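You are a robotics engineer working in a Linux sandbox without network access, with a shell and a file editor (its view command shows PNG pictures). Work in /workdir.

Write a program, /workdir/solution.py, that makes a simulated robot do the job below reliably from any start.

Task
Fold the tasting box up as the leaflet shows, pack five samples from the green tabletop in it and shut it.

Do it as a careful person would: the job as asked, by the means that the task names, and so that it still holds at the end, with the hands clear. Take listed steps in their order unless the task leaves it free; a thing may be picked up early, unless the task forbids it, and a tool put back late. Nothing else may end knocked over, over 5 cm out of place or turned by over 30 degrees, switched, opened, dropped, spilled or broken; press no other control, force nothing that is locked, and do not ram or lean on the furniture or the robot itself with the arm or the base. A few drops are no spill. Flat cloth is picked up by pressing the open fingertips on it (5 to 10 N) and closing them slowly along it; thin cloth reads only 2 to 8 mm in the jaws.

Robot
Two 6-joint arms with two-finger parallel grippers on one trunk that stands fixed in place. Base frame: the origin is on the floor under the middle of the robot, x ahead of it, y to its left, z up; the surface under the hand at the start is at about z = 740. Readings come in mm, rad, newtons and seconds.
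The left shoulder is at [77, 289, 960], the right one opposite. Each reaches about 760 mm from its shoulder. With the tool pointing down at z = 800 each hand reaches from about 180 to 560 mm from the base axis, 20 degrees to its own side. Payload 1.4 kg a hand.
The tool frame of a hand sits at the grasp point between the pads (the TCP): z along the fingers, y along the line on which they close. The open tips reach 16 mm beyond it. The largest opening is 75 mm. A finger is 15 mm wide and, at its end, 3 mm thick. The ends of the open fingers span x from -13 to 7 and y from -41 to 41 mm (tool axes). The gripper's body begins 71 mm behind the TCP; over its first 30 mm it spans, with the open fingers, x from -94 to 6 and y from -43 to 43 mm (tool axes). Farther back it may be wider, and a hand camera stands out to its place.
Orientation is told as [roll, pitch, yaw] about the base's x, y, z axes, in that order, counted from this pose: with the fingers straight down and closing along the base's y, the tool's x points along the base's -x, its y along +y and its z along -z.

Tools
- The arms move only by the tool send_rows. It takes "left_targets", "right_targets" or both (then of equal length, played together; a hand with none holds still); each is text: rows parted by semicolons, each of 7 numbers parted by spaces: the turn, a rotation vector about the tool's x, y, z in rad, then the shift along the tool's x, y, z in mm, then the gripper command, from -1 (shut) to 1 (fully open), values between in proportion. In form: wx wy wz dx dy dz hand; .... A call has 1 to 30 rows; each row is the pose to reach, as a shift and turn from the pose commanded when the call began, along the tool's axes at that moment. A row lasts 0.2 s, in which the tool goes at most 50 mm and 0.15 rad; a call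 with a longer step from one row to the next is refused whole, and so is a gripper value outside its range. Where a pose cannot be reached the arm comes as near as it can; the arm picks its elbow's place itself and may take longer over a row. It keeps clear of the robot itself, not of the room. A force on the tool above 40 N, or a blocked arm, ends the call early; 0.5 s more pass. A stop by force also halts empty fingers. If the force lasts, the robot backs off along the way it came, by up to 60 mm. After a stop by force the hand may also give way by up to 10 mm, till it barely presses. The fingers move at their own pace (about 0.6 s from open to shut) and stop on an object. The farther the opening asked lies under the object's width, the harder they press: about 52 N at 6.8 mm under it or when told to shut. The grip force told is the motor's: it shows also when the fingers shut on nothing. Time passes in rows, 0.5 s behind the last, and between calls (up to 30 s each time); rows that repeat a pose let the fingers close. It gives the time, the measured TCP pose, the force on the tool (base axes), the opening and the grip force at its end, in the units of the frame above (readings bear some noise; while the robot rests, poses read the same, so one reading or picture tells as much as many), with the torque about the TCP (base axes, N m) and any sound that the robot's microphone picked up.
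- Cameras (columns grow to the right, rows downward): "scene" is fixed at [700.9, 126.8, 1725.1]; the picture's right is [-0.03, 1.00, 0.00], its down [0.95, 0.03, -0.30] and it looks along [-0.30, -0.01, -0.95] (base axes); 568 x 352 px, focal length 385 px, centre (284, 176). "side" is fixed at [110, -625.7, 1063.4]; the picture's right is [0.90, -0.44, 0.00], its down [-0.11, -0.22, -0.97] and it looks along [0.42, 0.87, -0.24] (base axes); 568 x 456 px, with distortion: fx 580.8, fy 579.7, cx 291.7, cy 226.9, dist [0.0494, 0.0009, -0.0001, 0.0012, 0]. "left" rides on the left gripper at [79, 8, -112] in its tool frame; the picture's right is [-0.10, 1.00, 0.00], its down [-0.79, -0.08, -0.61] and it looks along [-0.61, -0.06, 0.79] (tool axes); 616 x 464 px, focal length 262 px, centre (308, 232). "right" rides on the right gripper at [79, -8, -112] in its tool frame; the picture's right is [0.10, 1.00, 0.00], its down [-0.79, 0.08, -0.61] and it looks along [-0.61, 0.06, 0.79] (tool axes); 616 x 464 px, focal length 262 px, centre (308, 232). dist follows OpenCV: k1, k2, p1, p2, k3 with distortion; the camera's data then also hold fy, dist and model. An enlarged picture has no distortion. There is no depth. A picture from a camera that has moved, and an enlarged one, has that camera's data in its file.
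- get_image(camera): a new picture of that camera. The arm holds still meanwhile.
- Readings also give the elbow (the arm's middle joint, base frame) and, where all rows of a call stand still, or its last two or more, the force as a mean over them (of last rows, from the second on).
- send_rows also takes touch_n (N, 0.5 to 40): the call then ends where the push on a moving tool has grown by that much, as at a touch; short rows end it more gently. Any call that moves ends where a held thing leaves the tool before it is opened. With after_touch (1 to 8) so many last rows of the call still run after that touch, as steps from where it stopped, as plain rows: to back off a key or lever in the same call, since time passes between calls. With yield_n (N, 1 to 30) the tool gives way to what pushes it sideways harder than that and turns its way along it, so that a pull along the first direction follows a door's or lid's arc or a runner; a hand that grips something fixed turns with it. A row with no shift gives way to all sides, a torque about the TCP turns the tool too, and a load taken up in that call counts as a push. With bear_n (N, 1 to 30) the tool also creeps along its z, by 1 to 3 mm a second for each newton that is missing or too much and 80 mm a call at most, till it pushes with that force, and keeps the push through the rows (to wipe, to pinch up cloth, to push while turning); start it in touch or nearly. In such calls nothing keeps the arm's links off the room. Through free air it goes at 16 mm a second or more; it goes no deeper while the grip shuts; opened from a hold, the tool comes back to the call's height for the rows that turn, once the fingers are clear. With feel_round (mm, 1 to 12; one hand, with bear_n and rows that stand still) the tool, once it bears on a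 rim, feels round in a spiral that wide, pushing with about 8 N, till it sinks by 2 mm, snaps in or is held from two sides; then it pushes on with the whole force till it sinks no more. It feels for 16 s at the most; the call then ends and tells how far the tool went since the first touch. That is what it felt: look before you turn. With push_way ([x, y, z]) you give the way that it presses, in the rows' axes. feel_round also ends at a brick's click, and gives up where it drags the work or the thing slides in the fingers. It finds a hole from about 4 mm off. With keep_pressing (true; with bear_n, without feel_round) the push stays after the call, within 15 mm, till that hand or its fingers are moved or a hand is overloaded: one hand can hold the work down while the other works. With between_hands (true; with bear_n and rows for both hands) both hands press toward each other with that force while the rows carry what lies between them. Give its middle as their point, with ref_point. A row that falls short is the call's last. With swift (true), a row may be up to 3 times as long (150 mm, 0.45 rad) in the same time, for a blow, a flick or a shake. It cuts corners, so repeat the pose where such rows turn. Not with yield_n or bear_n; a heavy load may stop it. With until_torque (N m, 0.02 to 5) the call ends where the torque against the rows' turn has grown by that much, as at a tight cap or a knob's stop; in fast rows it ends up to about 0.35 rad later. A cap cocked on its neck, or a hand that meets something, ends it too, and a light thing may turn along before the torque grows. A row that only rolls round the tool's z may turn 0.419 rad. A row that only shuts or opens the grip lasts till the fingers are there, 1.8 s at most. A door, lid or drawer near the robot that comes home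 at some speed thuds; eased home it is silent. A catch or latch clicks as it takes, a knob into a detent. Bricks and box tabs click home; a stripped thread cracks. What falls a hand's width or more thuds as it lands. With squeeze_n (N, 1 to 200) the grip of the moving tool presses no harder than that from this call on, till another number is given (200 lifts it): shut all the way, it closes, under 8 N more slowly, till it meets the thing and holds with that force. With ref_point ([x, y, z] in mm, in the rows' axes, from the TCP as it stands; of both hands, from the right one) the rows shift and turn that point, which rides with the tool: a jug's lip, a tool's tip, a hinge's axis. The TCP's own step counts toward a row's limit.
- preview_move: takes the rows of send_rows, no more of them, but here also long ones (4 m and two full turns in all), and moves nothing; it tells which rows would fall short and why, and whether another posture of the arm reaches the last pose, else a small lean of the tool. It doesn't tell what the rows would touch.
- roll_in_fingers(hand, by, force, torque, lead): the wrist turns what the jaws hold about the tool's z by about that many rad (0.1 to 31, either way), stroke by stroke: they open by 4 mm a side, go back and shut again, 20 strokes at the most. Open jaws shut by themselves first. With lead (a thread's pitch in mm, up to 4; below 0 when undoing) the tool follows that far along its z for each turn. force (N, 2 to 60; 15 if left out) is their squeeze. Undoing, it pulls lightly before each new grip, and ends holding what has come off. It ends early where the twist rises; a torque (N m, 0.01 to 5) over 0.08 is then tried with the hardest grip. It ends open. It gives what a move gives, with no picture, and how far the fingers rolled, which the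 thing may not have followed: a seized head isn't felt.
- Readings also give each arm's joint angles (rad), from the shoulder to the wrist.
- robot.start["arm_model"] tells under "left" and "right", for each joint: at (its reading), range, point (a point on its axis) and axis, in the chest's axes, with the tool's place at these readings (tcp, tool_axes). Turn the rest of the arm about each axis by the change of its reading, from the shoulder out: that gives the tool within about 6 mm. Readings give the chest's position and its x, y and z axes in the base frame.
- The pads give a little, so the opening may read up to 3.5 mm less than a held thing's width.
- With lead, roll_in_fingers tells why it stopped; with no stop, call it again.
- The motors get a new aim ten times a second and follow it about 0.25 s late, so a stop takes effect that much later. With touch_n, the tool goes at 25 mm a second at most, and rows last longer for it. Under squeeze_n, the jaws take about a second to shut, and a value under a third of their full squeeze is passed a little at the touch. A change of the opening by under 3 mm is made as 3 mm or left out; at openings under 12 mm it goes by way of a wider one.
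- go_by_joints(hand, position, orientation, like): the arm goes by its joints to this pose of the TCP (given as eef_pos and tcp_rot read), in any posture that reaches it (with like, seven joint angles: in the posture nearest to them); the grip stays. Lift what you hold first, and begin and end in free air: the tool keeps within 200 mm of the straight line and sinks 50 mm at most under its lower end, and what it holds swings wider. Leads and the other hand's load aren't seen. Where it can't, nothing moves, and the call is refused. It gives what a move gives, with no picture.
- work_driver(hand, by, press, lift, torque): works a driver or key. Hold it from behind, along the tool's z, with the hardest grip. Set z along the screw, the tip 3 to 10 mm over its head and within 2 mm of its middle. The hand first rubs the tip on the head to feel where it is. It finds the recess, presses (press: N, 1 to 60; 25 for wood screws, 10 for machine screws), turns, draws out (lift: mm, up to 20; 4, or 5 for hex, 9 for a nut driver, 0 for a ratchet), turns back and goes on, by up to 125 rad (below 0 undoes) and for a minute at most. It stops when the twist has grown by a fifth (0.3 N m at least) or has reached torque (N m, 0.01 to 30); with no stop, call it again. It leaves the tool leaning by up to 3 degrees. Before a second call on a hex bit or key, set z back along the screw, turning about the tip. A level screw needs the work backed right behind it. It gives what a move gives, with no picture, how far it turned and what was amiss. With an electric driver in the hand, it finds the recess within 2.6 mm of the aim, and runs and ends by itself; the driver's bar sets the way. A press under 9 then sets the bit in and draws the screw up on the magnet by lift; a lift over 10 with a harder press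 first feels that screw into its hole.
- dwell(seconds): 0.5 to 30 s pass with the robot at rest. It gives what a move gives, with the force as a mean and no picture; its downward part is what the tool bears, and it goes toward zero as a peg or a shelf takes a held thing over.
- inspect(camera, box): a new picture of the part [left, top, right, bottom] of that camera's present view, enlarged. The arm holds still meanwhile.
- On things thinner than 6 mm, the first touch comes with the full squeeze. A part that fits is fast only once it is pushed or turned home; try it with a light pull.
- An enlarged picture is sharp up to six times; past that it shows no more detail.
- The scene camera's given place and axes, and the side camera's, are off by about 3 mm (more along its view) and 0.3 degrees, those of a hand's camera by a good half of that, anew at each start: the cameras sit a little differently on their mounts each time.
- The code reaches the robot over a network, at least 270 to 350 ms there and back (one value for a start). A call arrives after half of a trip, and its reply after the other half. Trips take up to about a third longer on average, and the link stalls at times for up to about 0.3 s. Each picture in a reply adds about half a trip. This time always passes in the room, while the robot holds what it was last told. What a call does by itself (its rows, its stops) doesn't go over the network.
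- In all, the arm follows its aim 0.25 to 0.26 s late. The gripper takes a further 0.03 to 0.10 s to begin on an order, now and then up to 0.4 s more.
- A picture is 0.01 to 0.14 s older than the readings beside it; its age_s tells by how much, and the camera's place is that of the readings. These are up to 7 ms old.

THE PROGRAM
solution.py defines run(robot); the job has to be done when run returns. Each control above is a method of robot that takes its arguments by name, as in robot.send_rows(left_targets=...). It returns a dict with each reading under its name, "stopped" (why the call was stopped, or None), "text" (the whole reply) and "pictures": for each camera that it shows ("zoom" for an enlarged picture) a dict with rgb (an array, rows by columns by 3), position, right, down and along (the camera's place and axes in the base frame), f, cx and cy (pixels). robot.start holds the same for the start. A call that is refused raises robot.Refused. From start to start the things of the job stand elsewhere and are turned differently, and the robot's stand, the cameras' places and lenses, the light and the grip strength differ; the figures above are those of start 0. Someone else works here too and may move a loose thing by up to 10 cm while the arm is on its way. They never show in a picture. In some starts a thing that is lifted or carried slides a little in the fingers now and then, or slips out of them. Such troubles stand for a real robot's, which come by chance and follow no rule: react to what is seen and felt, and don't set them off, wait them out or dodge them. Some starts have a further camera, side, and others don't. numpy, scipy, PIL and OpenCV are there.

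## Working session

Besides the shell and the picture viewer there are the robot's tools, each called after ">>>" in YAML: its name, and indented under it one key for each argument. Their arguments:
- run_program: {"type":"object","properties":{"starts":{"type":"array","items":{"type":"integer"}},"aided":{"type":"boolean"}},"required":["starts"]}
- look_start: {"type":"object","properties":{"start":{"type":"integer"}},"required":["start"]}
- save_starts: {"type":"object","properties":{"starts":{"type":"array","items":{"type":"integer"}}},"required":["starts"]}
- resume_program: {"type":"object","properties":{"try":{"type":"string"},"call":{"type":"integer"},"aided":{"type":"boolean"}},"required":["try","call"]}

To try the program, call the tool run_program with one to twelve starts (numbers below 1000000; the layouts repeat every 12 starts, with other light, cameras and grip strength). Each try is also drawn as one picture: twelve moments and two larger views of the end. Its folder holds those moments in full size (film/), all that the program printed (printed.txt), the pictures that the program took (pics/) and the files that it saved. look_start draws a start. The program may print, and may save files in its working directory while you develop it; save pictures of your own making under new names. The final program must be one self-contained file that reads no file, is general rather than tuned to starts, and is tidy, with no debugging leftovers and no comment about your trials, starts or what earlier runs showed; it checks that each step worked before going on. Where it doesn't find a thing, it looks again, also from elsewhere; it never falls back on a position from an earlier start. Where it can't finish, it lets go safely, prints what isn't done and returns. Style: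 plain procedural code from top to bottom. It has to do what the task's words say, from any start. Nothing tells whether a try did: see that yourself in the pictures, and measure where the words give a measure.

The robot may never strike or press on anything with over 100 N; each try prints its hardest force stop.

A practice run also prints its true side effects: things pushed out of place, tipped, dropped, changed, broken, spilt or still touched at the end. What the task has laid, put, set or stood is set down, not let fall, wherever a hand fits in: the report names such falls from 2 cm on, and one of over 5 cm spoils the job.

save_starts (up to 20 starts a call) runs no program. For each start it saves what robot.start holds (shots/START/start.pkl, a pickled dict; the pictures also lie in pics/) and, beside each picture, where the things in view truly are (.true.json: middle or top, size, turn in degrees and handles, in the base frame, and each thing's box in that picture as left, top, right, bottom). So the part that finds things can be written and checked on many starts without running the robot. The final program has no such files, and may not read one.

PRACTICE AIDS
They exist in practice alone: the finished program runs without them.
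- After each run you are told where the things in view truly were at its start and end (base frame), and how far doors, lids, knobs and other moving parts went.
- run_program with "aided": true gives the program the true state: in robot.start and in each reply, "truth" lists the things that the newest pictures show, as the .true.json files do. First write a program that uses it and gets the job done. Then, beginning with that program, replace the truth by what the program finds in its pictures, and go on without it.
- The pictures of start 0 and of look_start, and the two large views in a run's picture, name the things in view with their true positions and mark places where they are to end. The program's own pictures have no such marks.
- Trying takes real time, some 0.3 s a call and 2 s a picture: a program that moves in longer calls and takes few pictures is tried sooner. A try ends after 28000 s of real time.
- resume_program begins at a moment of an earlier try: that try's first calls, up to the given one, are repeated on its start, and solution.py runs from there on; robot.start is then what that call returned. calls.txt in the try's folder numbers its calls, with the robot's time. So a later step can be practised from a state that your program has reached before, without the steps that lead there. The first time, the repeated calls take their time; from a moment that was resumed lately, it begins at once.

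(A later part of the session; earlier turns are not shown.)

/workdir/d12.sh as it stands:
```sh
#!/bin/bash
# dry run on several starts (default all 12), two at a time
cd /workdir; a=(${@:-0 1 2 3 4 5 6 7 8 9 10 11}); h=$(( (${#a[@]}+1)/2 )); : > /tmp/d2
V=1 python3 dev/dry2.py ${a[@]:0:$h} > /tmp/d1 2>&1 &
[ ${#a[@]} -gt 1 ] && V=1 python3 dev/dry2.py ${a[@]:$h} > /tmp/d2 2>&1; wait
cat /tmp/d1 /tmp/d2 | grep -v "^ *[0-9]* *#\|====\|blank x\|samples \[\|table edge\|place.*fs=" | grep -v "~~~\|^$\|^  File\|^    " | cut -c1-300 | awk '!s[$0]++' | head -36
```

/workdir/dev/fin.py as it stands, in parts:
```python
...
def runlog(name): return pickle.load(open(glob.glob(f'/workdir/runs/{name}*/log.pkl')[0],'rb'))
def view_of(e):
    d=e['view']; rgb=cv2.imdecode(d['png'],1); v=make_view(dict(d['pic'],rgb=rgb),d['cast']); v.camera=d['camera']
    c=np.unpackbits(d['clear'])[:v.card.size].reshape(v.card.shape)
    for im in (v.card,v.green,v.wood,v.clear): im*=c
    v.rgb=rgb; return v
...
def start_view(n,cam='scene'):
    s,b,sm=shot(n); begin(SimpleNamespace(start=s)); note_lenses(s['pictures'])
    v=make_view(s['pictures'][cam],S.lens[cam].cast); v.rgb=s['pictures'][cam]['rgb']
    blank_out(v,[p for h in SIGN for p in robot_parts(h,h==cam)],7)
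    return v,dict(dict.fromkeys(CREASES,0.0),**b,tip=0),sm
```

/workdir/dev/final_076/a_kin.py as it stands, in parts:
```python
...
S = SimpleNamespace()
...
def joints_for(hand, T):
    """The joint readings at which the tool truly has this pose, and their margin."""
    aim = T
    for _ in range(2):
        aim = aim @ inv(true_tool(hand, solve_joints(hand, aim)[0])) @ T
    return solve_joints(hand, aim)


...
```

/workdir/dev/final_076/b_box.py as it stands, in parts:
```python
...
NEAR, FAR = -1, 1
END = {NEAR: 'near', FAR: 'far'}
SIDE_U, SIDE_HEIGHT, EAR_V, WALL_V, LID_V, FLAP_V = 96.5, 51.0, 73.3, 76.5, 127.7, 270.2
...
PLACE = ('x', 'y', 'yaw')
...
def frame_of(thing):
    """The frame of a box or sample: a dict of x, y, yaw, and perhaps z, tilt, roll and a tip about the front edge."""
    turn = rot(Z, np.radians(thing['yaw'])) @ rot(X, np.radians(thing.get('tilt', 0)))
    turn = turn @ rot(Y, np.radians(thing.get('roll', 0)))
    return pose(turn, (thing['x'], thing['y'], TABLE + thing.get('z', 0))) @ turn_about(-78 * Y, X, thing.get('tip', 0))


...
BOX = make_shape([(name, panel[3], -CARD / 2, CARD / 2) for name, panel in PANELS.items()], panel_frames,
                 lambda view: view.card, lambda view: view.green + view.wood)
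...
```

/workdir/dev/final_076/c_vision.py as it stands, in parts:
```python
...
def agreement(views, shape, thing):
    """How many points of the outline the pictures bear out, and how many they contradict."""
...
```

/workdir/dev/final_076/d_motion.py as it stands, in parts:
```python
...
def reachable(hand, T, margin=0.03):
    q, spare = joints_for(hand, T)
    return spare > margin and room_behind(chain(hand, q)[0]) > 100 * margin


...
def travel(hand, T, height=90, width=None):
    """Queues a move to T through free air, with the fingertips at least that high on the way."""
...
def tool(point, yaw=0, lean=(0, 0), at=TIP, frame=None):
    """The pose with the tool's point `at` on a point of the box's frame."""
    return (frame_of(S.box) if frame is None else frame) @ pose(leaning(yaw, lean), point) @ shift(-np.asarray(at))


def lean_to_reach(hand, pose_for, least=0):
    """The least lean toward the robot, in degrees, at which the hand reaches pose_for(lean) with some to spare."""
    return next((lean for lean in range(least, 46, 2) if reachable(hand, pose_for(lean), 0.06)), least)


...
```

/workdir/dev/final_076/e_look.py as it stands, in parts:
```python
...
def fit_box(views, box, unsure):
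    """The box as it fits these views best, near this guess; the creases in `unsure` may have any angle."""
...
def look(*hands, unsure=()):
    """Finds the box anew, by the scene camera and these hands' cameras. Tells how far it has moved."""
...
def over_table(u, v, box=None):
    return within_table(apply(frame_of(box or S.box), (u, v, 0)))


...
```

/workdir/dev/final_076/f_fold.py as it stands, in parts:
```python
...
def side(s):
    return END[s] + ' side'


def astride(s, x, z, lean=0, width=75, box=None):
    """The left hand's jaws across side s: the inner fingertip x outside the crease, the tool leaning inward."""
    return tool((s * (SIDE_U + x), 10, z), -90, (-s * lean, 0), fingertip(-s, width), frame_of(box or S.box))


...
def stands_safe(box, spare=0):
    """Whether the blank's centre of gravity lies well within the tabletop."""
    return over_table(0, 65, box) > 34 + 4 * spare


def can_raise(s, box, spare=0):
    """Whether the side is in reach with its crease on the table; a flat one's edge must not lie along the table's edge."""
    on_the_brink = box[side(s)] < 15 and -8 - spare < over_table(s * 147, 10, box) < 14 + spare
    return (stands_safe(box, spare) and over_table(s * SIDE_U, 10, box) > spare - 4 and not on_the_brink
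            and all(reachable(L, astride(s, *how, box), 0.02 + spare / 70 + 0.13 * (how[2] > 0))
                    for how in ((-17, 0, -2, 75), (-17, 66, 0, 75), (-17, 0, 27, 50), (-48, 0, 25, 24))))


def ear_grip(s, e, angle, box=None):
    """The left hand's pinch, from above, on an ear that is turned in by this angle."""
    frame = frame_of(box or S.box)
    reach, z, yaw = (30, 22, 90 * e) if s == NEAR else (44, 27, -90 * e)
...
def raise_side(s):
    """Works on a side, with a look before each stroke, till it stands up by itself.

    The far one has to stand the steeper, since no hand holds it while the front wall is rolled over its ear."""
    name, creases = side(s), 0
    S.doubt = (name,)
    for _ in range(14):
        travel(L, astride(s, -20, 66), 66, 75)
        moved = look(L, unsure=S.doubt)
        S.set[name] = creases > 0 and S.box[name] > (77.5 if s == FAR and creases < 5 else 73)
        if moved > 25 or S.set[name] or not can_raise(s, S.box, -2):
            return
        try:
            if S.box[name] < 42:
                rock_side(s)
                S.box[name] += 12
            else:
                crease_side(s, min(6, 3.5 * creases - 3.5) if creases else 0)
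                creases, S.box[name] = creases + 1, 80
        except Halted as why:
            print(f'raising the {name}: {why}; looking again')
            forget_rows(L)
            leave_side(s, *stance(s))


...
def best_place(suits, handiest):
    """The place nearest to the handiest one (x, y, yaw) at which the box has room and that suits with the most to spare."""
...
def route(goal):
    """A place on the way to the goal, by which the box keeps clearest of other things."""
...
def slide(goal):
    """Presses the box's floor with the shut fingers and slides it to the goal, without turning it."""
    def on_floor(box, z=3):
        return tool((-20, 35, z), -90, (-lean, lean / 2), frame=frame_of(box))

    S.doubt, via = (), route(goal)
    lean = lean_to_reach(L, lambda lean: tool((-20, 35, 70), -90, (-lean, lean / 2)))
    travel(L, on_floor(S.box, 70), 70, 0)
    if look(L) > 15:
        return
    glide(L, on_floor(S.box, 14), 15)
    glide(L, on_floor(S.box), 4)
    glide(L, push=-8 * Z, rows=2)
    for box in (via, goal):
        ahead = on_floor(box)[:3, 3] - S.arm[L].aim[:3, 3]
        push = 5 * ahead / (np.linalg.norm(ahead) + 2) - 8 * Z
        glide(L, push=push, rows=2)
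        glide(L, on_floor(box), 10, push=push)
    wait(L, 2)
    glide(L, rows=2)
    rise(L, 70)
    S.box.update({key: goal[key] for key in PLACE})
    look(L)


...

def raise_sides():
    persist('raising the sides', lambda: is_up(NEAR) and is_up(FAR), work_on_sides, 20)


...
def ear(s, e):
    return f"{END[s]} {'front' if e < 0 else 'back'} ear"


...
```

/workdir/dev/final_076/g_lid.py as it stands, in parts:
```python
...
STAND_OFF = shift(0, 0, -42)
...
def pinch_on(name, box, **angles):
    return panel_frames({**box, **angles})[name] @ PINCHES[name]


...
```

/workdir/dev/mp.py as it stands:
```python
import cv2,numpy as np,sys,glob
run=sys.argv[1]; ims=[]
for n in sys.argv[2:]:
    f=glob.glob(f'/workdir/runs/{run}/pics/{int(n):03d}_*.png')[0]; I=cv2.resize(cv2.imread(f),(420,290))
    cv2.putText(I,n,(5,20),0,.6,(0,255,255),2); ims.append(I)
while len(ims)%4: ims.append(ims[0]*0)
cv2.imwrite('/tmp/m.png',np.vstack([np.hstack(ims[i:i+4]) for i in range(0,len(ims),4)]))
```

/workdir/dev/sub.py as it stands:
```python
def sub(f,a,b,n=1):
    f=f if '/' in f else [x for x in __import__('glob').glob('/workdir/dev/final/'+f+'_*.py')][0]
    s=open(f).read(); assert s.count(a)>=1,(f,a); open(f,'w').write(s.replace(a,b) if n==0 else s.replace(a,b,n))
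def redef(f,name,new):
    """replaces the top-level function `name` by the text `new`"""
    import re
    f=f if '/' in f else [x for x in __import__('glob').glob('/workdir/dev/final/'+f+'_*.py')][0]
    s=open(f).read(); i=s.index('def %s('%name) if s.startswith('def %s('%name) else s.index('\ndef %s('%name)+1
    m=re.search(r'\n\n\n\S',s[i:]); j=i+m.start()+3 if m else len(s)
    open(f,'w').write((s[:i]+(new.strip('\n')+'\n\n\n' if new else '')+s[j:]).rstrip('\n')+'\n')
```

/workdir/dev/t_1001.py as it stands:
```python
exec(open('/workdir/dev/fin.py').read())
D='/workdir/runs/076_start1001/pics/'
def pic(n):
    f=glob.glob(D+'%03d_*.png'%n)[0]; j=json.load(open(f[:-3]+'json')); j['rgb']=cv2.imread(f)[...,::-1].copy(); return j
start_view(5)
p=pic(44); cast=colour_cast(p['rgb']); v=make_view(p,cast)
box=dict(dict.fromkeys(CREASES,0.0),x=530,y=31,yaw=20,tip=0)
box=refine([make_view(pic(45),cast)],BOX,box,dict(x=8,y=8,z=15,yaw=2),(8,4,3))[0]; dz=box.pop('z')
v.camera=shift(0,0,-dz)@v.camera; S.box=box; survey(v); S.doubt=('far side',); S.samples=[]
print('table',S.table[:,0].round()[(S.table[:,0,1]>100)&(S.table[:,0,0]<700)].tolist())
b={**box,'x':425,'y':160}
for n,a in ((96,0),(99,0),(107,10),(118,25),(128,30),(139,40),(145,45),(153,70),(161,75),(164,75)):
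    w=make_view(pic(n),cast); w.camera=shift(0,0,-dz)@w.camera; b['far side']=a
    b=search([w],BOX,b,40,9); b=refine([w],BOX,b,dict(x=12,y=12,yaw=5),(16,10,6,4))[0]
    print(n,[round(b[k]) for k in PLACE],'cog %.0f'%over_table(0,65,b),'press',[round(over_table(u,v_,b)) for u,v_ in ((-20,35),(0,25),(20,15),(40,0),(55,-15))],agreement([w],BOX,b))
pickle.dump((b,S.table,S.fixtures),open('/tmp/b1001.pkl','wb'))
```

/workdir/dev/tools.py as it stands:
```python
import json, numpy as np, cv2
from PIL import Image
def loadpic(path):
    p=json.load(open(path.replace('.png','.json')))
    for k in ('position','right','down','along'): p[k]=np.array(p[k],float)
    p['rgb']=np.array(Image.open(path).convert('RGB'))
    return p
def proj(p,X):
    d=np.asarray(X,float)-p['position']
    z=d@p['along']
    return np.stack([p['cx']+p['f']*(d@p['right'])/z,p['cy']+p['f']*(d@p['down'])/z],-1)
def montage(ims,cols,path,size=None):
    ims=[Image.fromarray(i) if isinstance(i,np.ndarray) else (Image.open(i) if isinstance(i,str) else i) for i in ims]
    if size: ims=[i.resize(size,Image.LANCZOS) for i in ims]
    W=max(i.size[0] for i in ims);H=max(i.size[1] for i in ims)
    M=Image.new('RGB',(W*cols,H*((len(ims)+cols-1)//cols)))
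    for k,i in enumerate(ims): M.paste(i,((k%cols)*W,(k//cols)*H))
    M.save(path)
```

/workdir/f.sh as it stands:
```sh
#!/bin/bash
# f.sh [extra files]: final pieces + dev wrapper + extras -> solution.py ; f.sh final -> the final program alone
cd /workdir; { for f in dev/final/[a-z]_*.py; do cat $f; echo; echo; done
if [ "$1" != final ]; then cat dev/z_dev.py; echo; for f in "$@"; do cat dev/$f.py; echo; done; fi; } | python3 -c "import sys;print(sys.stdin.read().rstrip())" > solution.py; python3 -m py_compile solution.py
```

```bash
cd /workdir && cat > /tmp/e.py <<'EOF'
exec(open('/workdir/dev/sub.py').read())
redef('f','can_raise','''
def can_raise(s, box, spare=0):
    """Whether the side is in reach with its crease on the table; a flat one's edge must not lie along the table's edge.

    A stroke may push the blank away from that side, so its centre of gravity needs some table to move onto."""
    on_the_brink = box[side(s)] < 15 and -8 - spare < over_table(s * 147, 10, box) < 14 + spare
    return (stands_safe(box, spare) and over_table(-s * 35, 65, box) > 13 + 2 * spare
            and over_table(s * SIDE_U, 10, box) > spare - 4 and not on_the_brink
            and all(reachable(L, astride(s, *how, box), 0.02 + spare / 70 + 0.13 * (how[2] > 0))
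                    for how in ((-17, 0, -2, 75), (-17, 66, 0, 75), (-17, 0, 27, 50), (-48, 0, 25, 24))))
''')
sub('f','''    name, creases = side(s), 0
    S.doubt = (name,)
    for _ in range(14):
        travel(L, astride(s, -20, 66), 66, 75)
        moved = look(L, unsure=S.doubt)
''','''    name = side(s)
    S.doubt = (name,)
    for _ in range(14):
        travel(L, astride(s, -20, 66), 66, 75)
        moved, creases = look(L, unsure=S.doubt), S.creases[s]
''')
sub('f',"creases, S.box[name] = creases + 1, 80","S.creases[s], S.box[name] = creases + 1, 80")
sub('f','''def raise_sides():
''','''def raise_sides():
    S.creases = dict.fromkeys(END, 0)
''')
sub('f','''    """Presses the box's floor with the shut fingers and slides it to the goal, without turning it."""
    def on_floor(box, z=3):
        return tool((-20, 35, z), -90, (-lean, lean / 2), frame=frame_of(box))

    S.doubt, via = (), route(goal)
    lean = lean_to_reach(L, lambda lean: tool((-20, 35, 70), -90, (-lean, lean / 2)))
''','''    """Presses the box's floor, where the table bears it, with the shut fingers and slides it to the goal without turning it."""
    def on_floor(box, z=3):
        return tool((*spot, z), -90, (-lean, lean / 2), frame=frame_of(box))

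    S.doubt, via = (), route(goal)
    spot = max(((-20, 35), (0, 30), (20, 25), (40, 15), (40, -20)),
               key=lambda spot: min(32, *(over_table(*spot, box) for box in (S.box, via, goal))))
    lean = lean_to_reach(L, lambda lean: tool((*spot, 70), -90, (-lean, lean / 2)))
''')
EOF
python3 /tmp/e.py && ./f.sh && cat >> dev/t_1001.py <<'EOF'
for x,y,yaw in ((363,112,11),(386,119,12),(397,124,13),(404,129,14),(412,132,15),(424,135,16)):
    S.box={**b,'x':x,'y':y,'yaw':yaw,'far side':40}
    g=best_place(lambda box, spare: can_raise(FAR, box, spare), (395, 160, S.box['yaw'])); via=route(g)
    spot = max(((-20, 35), (0, 30), (20, 25), (40, 15), (40, -20)), key=lambda spot: min(32, *(over_table(*spot, box) for box in (S.box, via, g))))
    print(x,[can_raise(FAR,S.box,k) for k in (-2,0)],can_raise(NEAR,S.box),[round(g[k]) for k in PLACE],'cog %.0f'%over_table(0,65,g),spot, round(over_table(*spot)))
EOF
python3 dev/t_1001.py | tail -6; ls runs/076_start1009/pics | grep left.png | tail -8 | tr '\n' ' '; (./d12.sh > /tmp/d12.out 2>&1 &)
```

```text
363 [False, False] False [420, 140, 11] cog 63 (20, 25) 36
386 [False, False] False [420, 140, 12] cog 62 (0, 30) 38
397 [False, False] False [420, 130, 13] cog 63 (0, 30) 48
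404 [True, False] False [420, 130, 14] cog 62 (-20, 35) 34
412 [True, True] False [425, 140, 15] cog 64 (-20, 35) 42
424 [True, True] False [425, 140, 16] cog 63 (-20, 35) 53
284_left.png 305_left.png 321_left.png 336_left.png 352_left.png 365_left.png 382_left.png 465_left.png 
```

```bash
cd /workdir && ls runs/076_start1009/pics | grep png | awk -F_ '$1>=350 && $1<=400' | tr '\n' ' '; python3 dev/mp.py 076_start1009 $(ls runs/076_start1009/pics | grep png | awk -F_ '$1>=360 && $1<=395 {print $1+0}' | head -12)
```

```text
352_left.png 353_zoom.png 360_zoom.png 362_zoom.png 365_left.png 366_zoom.png 371_zoom.png 374_right.png 375_zoom.png 380_zoom.png 382_left.png 383_zoom.png 391_zoom.png 393_zoom.png 394_zoom.png 396_zoom.png 397_right.png 
```

View /tmp/m.png

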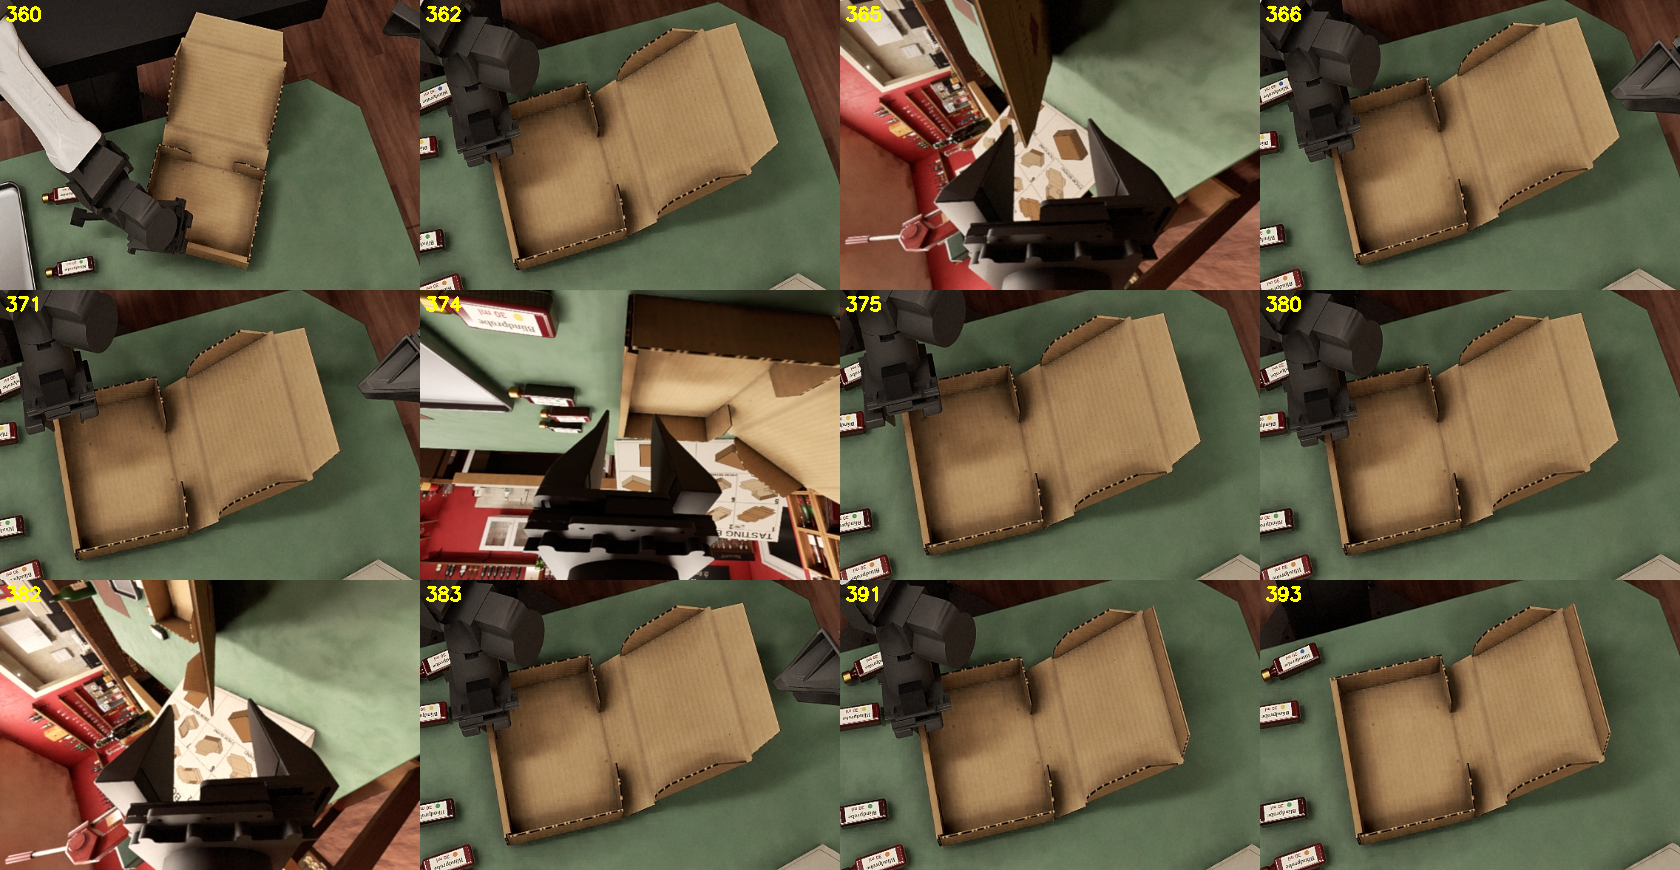

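```bash
cd /workdir && cat > dev/t_ms.py <<'EOF'
exec(open('/workdir/dev/fin.py').read())
S.locked={'front': 90, 'top': 83, 'inner': 97, **{name: 90 for s in END for name in (side(s), ear(s, -1))}}
for s,n in ((224,329),(225,347),(227,301),(235,306),(232,294),(226,302),(229,331),(230,350),(231,339),(234,343)):
    g=runlog('074_start%d'%s)['log']; i=[k for k,e in enumerate(g) if e['n']==n][0]; e=g[i]
    views=[view_of(e),view_of(g[i+1])]; box=e['view']['box']; out=[]
    for tip,doubt in ((0,('flap',)),(0,('flap','tip')),(3,('flap','tip')),(6,('flap','tip'))):
        S.doubt=doubt; b=fit_box(views,{**box,'tip':tip},())
        out.append('%3.0f/%3.0f/%3.0f t%4.1f %3d-%2d %3d-%2d'%(b['back'],b['lid'],b['flap'],b['tip'],*agreement(views[:1],BOX,b),*agreement(views[1:],BOX,b)))
    print(s,' | '.join(out))
EOF
python3 dev/t_ms.py; cat /tmp/d12.out; grep -c "reached END" /tmp/d1 /tmp/d2
```

```text
224  41/ -4/ -4 t 0.0   1-98 231-15 |  41/ -4/-11 t 6.4  38-10 321- 1 |  41/ -4/ -6 t 7.1  32-14 300- 0 |  41/ -4/ -6 t 6.9  31-11 291- 0
225  42/ -5/ -6 t 0.0  31-74 277-15 |  40/ -5/ -3 t 5.9  39- 9 298- 1 |  41/ -5/-12 t 5.2  78- 5 307- 0 |  40/ -5/ -3 t 5.9  39- 9 298- 1
227  42/ -2/ -4 t 0.0   0-62 219- 6 |  42/ -2/-11 t 3.9  25- 2 202- 0 |  42/ -2/-11 t 3.9  25- 2 205- 0 |  41/ -2/ -6 t 4.3  16- 4 199- 0
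235  40/ -1/ -3 t 0.0  44-22 208- 1 |  40/ -1/ -4 t 2.5  61-14 171- 1 |  40/ -1/ -3 t 2.4  58-13 165- 0 |  40/ -1/ -5 t 2.4  61-15 169- 1
232  44/ -3/ -2 t 0.0  48-16 198- 1 |  43/ -3/ -0 t 1.6  59- 6 198- 1 |  43/ -3/ -0 t 1.6  58- 6 201- 2 |  43/ -3/  0 t 1.6  65- 5 194- 2
226  44/ -5/-13 t 0.0 104-14 240- 4 |  42/ -5/ -5 t 1.6 128- 8 265- 0 |  42/ -5/ -1 t 1.8 131- 9 234- 0 |  42/ -5/ -4 t 1.6 131- 8 231- 0
229  43/ -2/ -7 t 0.0 107-14 208- 0 |  42/ -2/ -0 t 1.7 100- 3 165- 1 |  42/ -2/  2 t 1.7 106- 4 161- 0 |  42/ -2/  2 t 1.7 109- 4 166- 0
230  39/ -2/ -8 t 0.0  78-10 313- 3 |  39/ -2/ -7 t 0.1  91-10 322- 3 |  39/ -2/ -7 t 0.2  95-11 331- 3 |  39/ -2/ -7 t 0.2  83-10 327- 3
231  39/  0/-11 t 0.0 110-21 196- 0 |  40/  0/-12 t-0.6 125-19 204- 0 |  40/  0/-11 t-0.7 134-18 204- 0 |  40/  0/-11 t-0.8 124-17 202- 0
234  43/  1/ -7 t 0.0  80- 6 315- 1 |  41/  1/ -3 t 1.4 111- 9 267-12 |  41/  1/ -0 t 1.5 113- 9 267-12 |  41/  1/ -1 t 1.5 111-10 268-13
/tmp/d1:0
/tmp/d2:0
```

```bash
cd /workdir && cat > dev/t_fl.py <<'EOF'
exec(open('/workdir/dev/fin.py').read())
v,b,sm=start_view(0)
for place in ((420,80,0),(425,105,0),(430,54,-3),(415,81,0)):
  for back,lid in ((41,-4),(42,10)):
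    out=[]
    for tip in (0,4,7):
        box={**b,**dict(zip(PLACE,place)),'back':back,'lid':lid,'tip':tip}
        P=[pinch_on('flap',box,flap=a) for a in (-10,25,49,75,102)]
        out.append(' '.join('%5.2f'%joints_for(L,T)[1] for T in [P[0]@STAND_OFF]+P+[P[2]@STAND_OFF]))
    print(place,back,lid,' | '.join(out))
EOF
python3 dev/t_fl.py; sleep 60; cat /tmp/d12.out | cut -c1-150; grep -c "reached END" /tmp/d1 /tmp/d2
```

```text
(420, 80, 0) 41 -4  0.10  0.35  0.68  0.74  0.73  0.62  0.61 |  0.17  0.41  0.64  0.66  0.63  0.48  0.53 |  0.21  0.44  0.60  0.60  0.55  0.36  0.47
(420, 80, 0) 42 10  0.37  0.57  0.65  0.62  0.52  0.20  0.48 |  0.38  0.57  0.58  0.52  0.38 -0.02  0.38 |  0.37  0.55  0.52  0.45  0.27 -0.22  0.29
(425, 105, 0) 41 -4 -0.07  0.19  0.62  0.72  0.76  0.65  0.59 |  0.02  0.27  0.58  0.65  0.67  0.58  0.52 |  0.07  0.31  0.55  0.60  0.59  0.48  0.46
(425, 105, 0) 42 10  0.26  0.47  0.62  0.63  0.58  0.36  0.50 |  0.28  0.47  0.56  0.55  0.46  0.15  0.40 |  0.28  0.46  0.51  0.47  0.36 -0.04  0.32
(430, 54, -3) 41 -4  0.10  0.37  0.65  0.70  0.68  0.56  0.57 |  0.17  0.42  0.61  0.62  0.58  0.42  0.49 |  0.21  0.44  0.57  0.56  0.49  0.29  0.42
(430, 54, -3) 42 10  0.37  0.57  0.61  0.57  0.46  0.13  0.44 |  0.37  0.55  0.54  0.47  0.32 -0.12  0.33 |  0.36  0.53  0.48  0.39  0.20 -0.37  0.23
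(415, 81, 0) 41 -4  0.10  0.35  0.69  0.75  0.74  0.63  0.61 |  0.17  0.41  0.64  0.67  0.64  0.49  0.54 |  0.21  0.44  0.60  0.61  0.56  0.37  0.47
(415, 81, 0) 42 10  0.38  0.58  0.66  0.63  0.53  0.21  0.49 |  0.38  0.57  0.59  0.53  0.39 -0.01  0.39 |  0.37  0.55  0.53  0.46  0.28 -0.21  0.30
/tmp/d1:3
/tmp/d2:3
```

```bash
cd /workdir; grep -c "reached END" /tmp/d1 /tmp/d2; tail -5 /tmp/d12.out; cat dev/final/g_lid.py
```

```text
/tmp/d1:4
/tmp/d2:4
# ---------------------------------------------------------------- steps 6 and 7: back wall, wings, tuck flap
# The right hand holds the tray by its front wall and turns and tips it, so that the left hand gets at the lid.

def pointing(point, along, backs):
    """A tool at this point, its fingers pointing `along` and their broad backs turned toward `backs`."""
    z = np.array(along) / np.linalg.norm(along)
    y = np.cross(backs, z) / np.linalg.norm(np.cross(backs, z))
    return pose(np.c_[np.cross(y, z), y, z], point)


TRAY_GRIP = tool((-42, -73, 14), 0, (-33, 0), frame=np.eye(4))
PINCHES = {'far wing': pointing((120, 243, 0), (-0.2, -1, 0), X), 'near wing': pointing((-121, 243, 0), (0.1, -1, 0), -X),
           'flap': pointing((45, 302, 0), (0.3, -1, 0), X)}
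STAND_OFF = shift(0, 0, -42)
TRUNK_X = 165
PACKING_PLACE = (420, 80, 0)


def pinch_on(name, box, **angles):
    return panel_frames({**box, **angles})[name] @ PINCHES[name]


def box_top():
    return placed(BOX, S.box, BOX.rim)[:, 2].max() - TABLE


def hold_tray():
    """The right hand pinches the doubled front wall from above."""
    travel(R, shift(0, 0, 60) @ frame_of(S.box) @ TRAY_GRIP, 75, 36)
    if look(R) > 15:
        raise Halted('the box has moved')
    glide(R, shift(0, 0, 60) @ frame_of(S.box) @ TRAY_GRIP)
    settle(R)
    glide(R, frame_of(S.box) @ TRAY_GRIP, 10)
    wait(R, 1)
    pinch(R)
    S.grip = TRAY_GRIP


def tip_tray(degrees):
    for S.box['tip'] in np.linspace(S.box['tip'], degrees, 2 + int(abs(degrees - S.box['tip']) / 8))[1:].tolist():
        glide(R, frame_of(S.box) @ S.grip, 10, 0.06)


def release_tray():
    tip_tray(0)
    S.grip = None
    wait(R, 2)
    wait(R, 3, 36)
    rise(R, 78, 20)


def look_at_tray(*hands, unsure=()):
    """Checks that the tray is still held, and notes how it lies in the fingers."""
    play()
    if not holds_card(R):
        S.grip, S.box['tip'] = None, 0
        raise Halted('the tray has slipped out of the fingers')
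    look(*hands, unsure=unsure)
    if S.grip is None:
        raise Halted('the tray had to be put down')
    S.grip = inv(frame_of(S.box)) @ S.arm[R].aim


def in_reach(poses, spare=0):
    return all(reachable(hand, T, 0.02 + spare / 100) for hand in poses for T in poses[hand])


def bring_tray(handiest, tip, poses):
    """Takes the tray to a place at which, tipped, it lets each hand take its poses(box), and tips it."""
    def suits(box, spare):
        tipped = {**box, 'tip': tip}
        return in_reach({R: [frame_of(b) @ TRAY_GRIP for b in (box, tipped)]}, spare) and in_reach(poses(tipped), spare)

    for _ in range(3):
        if S.grip is None:
            park(L, box_top() + 25)
            play()
            hold_tray()
        tip_tray(0)
        goal = S.box if suits(S.box, 2) else best_place(suits, handiest)
        level = next(box for box in ({**goal, 'yaw': goal['yaw'] - less} for less in range(0, 180, 5))
                     if placed(BOX, box, BOX.rim)[:, 0].min() > TRUNK_X)
        for box in (S.box, route(level), level, {**level, 'tip': tip}, {**goal, 'tip': tip}):
            glide(R, shift(0, 0, 3) @ frame_of(box) @ S.grip, 10, 0.055)
        S.box = {**goal, 'tip': tip}
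        glide(R, frame_of(S.box) @ S.grip, rows=2)
        look_at_tray()
        if suits({**S.box, 'tip': 0}, -1):
            return
    raise Halted('the tray did not get to its place')


def take_panel(name):
    """The left hand comes up to the panel from its free end and pinches it; to the near wing it crosses the lowered lid."""
    tip, ready = S.box['tip'], pinch_on(name, S.box) @ STAND_OFF
    if name == 'near wing':
        ready = shift(25 * panel_frames(S.box)['lid'][:3, 2]) @ ready
        tip_tray(max(0, tip - 17))
        together()
    travel(L, ready, box_top() + 20, 62)
    together()
    tip_tray(tip)
    look_at_tray(L)
    glide(L, pinch_on(name, S.box) @ STAND_OFF, 15)
    settle(L)
    glide(L, pinch_on(name, S.box), 12)
    wait(L, 1)
    pinch(L)


def leave_panel(width):
    wait(L, 1)
    wait(L, 3, width)
    glide(L, S.arm[L].aim @ STAND_OFF, 15)
    wait(L, 1)
    together()
    tip_tray(0)
    together()
    park(L, box_top() + 25)
    look_at_tray(unsure=S.doubt)


def raise_back():
    """The left hand holds the lid up by a wing while the tray is let down, and then bends the back wall upright."""
    def poses(box):
        raised = [pinch_on('far wing', box, tip=0, back=back, lid=lid) for back, lid in ((54, 0), (104, -10))]
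        return {L: raised + [pinch_on('far wing', box) @ STAND_OFF]}

    def bend(tip, back, lid, force):
        S.box.update(tip=tip, back=back, lid=lid)
        frame, left, right = panel_frames(S.box)['lid'], pinch_on('far wing', S.box), frame_of(S.box) @ S.grip
        hinge, push = apply(frame, LID_V * Y), force * frame[:3, 2]
        glide(L, left, 50, 0.15, wrench(left, push, hinge), rows=5)
        glide(R, right, 50, 0.15, wrench(right, -push, hinge) + np.r_[-6 * Z * (tip == 0 < force), 0, 0, 0], rows=5)
        together()

    S.doubt, bent = ('back', 'lid'), S.box['back'] + S.box['lid']
    tip = max(0, 40 - bent)
    bring_tray((420, 120, 55), tip, poses)
    take_panel('far wing')
    for stage in ((30, 12, 0, 1.3), (20, 26, 0, 2), (10, 40, 0, 2.6), (0, 54, 0, 3.2), (0, 70, 0, 5), (0, 82, 0, 6),
                  (0, 94, -4, 7), (0, 104, -10, 8)):
        if stage[1] > bent:
            bend(*stage)
    dwell(6)
    for stage in ((0, 75, 5, 0), (0, 55, 5, 0), (10, 41, 2, 0)):
        bend(*stage)
    leave_panel(62)


def raise_back_wall():
    for hand in SIGN:
        park(hand)
    find_samples(5)
    persist('raising the back wall', lambda: S.box['back'] > 30, raise_back)


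def fold_panel(name, top, rest, seconds, slope, handiest):
    """Pinches a wing or the flap and turns it about its crease to `top`, from where it springs back to `rest`."""
    def poses(box):
        turned = [pinch_on(name, box, **{name: angle}) for angle in (S.box[name], rest, top / 2, top)]
        return {L: turned + [T @ STAND_OFF for T in turned[:2]]}

    S.doubt = (name,)
    bring_tray(handiest, np.clip(slope - S.box['back'] - S.box['lid'], 0, 40), poses)
    take_panel(name)
    for angle in np.linspace(S.box[name], top, 13)[1:]:
        glide(L, pinch_on(name, S.box, **{name: angle}), rad=0.12)
    wait(L, 3)
    dwell(seconds)
    S.set[name] = holds_card(L)
    for S.box[name] in np.linspace(top, rest, 6)[1:].tolist():
        glide(L, pinch_on(name, S.box), rad=0.14)
    leave_panel(30)


def fold_wings_and_flap():
    for name, least, *how in (('far wing', 76, 155, 88, 8, 56, (425, 115, 60)), ('near wing', 76, 155, 88, 8, 70, (425, 115, 60)),
                              ('flap', 35, 102, 49, 0.5, 0, PACKING_PLACE)):
        persist(f'folding the {name}', lambda: S.set.get(name) and S.box[name] > least, lambda: fold_panel(name, *how))
    release_tray()
```

```bash
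cd /workdir; diff -r dev/final_076 dev/final; wc -l dev/final/*.py; cat f.sh d12.sh
```

```text
diff -r dev/final_076/f_fold.py dev/final/f_fold.py
72c72,74
<     """Whether the side is in reach with its crease on the table; a flat one's edge must not lie along the table's edge."""
---
>     """Whether the side is in reach with its crease on the table; a flat one's edge must not lie along the table's edge.
> 
>     A stroke may push the blank away from that side, so its centre of gravity needs some table to move onto."""
74c76,77
<     return (stands_safe(box, spare) and over_table(s * SIDE_U, 10, box) > spare - 4 and not on_the_brink
---
>     return (stands_safe(box, spare) and over_table(-s * 35, 65, box) > 13 + 2 * spare
>             and over_table(s * SIDE_U, 10, box) > spare - 4 and not on_the_brink
166c169
<     name, creases = side(s), 0
---
>     name = side(s)
170c173
<         moved = look(L, unsure=S.doubt)
---
>         moved, creases = look(L, unsure=S.doubt), S.creases[s]
180c183
<                 creases, S.box[name] = creases + 1, 80
---
>                 S.creases[s], S.box[name] = creases + 1, 80
233c236
<     """Presses the box's floor with the shut fingers and slides it to the goal, without turning it."""
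---
>     """Presses the box's floor, where the table bears it, with the shut fingers and slides it to the goal without turning it."""
235c238
<         return tool((-20, 35, z), -90, (-lean, lean / 2), frame=frame_of(box))
---
>         return tool((*spot, z), -90, (-lean, lean / 2), frame=frame_of(box))
238c241,243
<     lean = lean_to_reach(L, lambda lean: tool((-20, 35, 70), -90, (-lean, lean / 2)))
---
>     spot = max(((-20, 35), (0, 30), (20, 25), (40, 15), (40, -20)),
>                key=lambda spot: min(32, *(over_table(*spot, box) for box in (S.box, via, goal))))
>     lean = lean_to_reach(L, lambda lean: tool((*spot, 70), -90, (-lean, lean / 2)))
298a304
>     S.creases = dict.fromkeys(END, 0)
  182 dev/final/a_kin.py
   97 dev/final/b_box.py
  214 dev/final/c_vision.py
  238 dev/final/d_motion.py
  271 dev/final/e_look.py
  558 dev/final/f_fold.py
  182 dev/final/g_lid.py
  508 dev/final/h_pack.py
   46 dev/final/i_run.py
 2296 total
#!/bin/bash
# f.sh [extra files]: final pieces + dev wrapper + extras -> solution.py ; f.sh final -> the final program alone
cd /workdir; { for f in dev/final/[a-z]_*.py; do cat $f; echo; echo; done
if [ "$1" != final ]; then cat dev/z_dev.py; echo; for f in "$@"; do cat dev/$f.py; echo; done; fi; } | python3 -c "import sys;print(sys.stdin.read().rstrip())" > solution.py; python3 -m py_compile solution.py
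#!/bin/bash
# dry run on several starts (default all 12), two at a time
cd /workdir; a=(${@:-0 1 2 3 4 5 6 7 8 9 10 11}); h=$(( (${#a[@]}+1)/2 )); : > /tmp/d2
V=1 python3 dev/dry2.py ${a[@]:0:$h} > /tmp/d1 2>&1 &
[ ${#a[@]} -gt 1 ] && V=1 python3 dev/dry2.py ${a[@]:$h} > /tmp/d2 2>&1; wait
cat /tmp/d1 /tmp/d2 | grep -v "^ *[0-9]* *#\|====\|blank x\|samples \[\|table edge\|place.*fs=" | grep -v "~~~\|^$\|^  File\|^    " | cut -c1-300 | awk '!s[$0]++' | head -36
```

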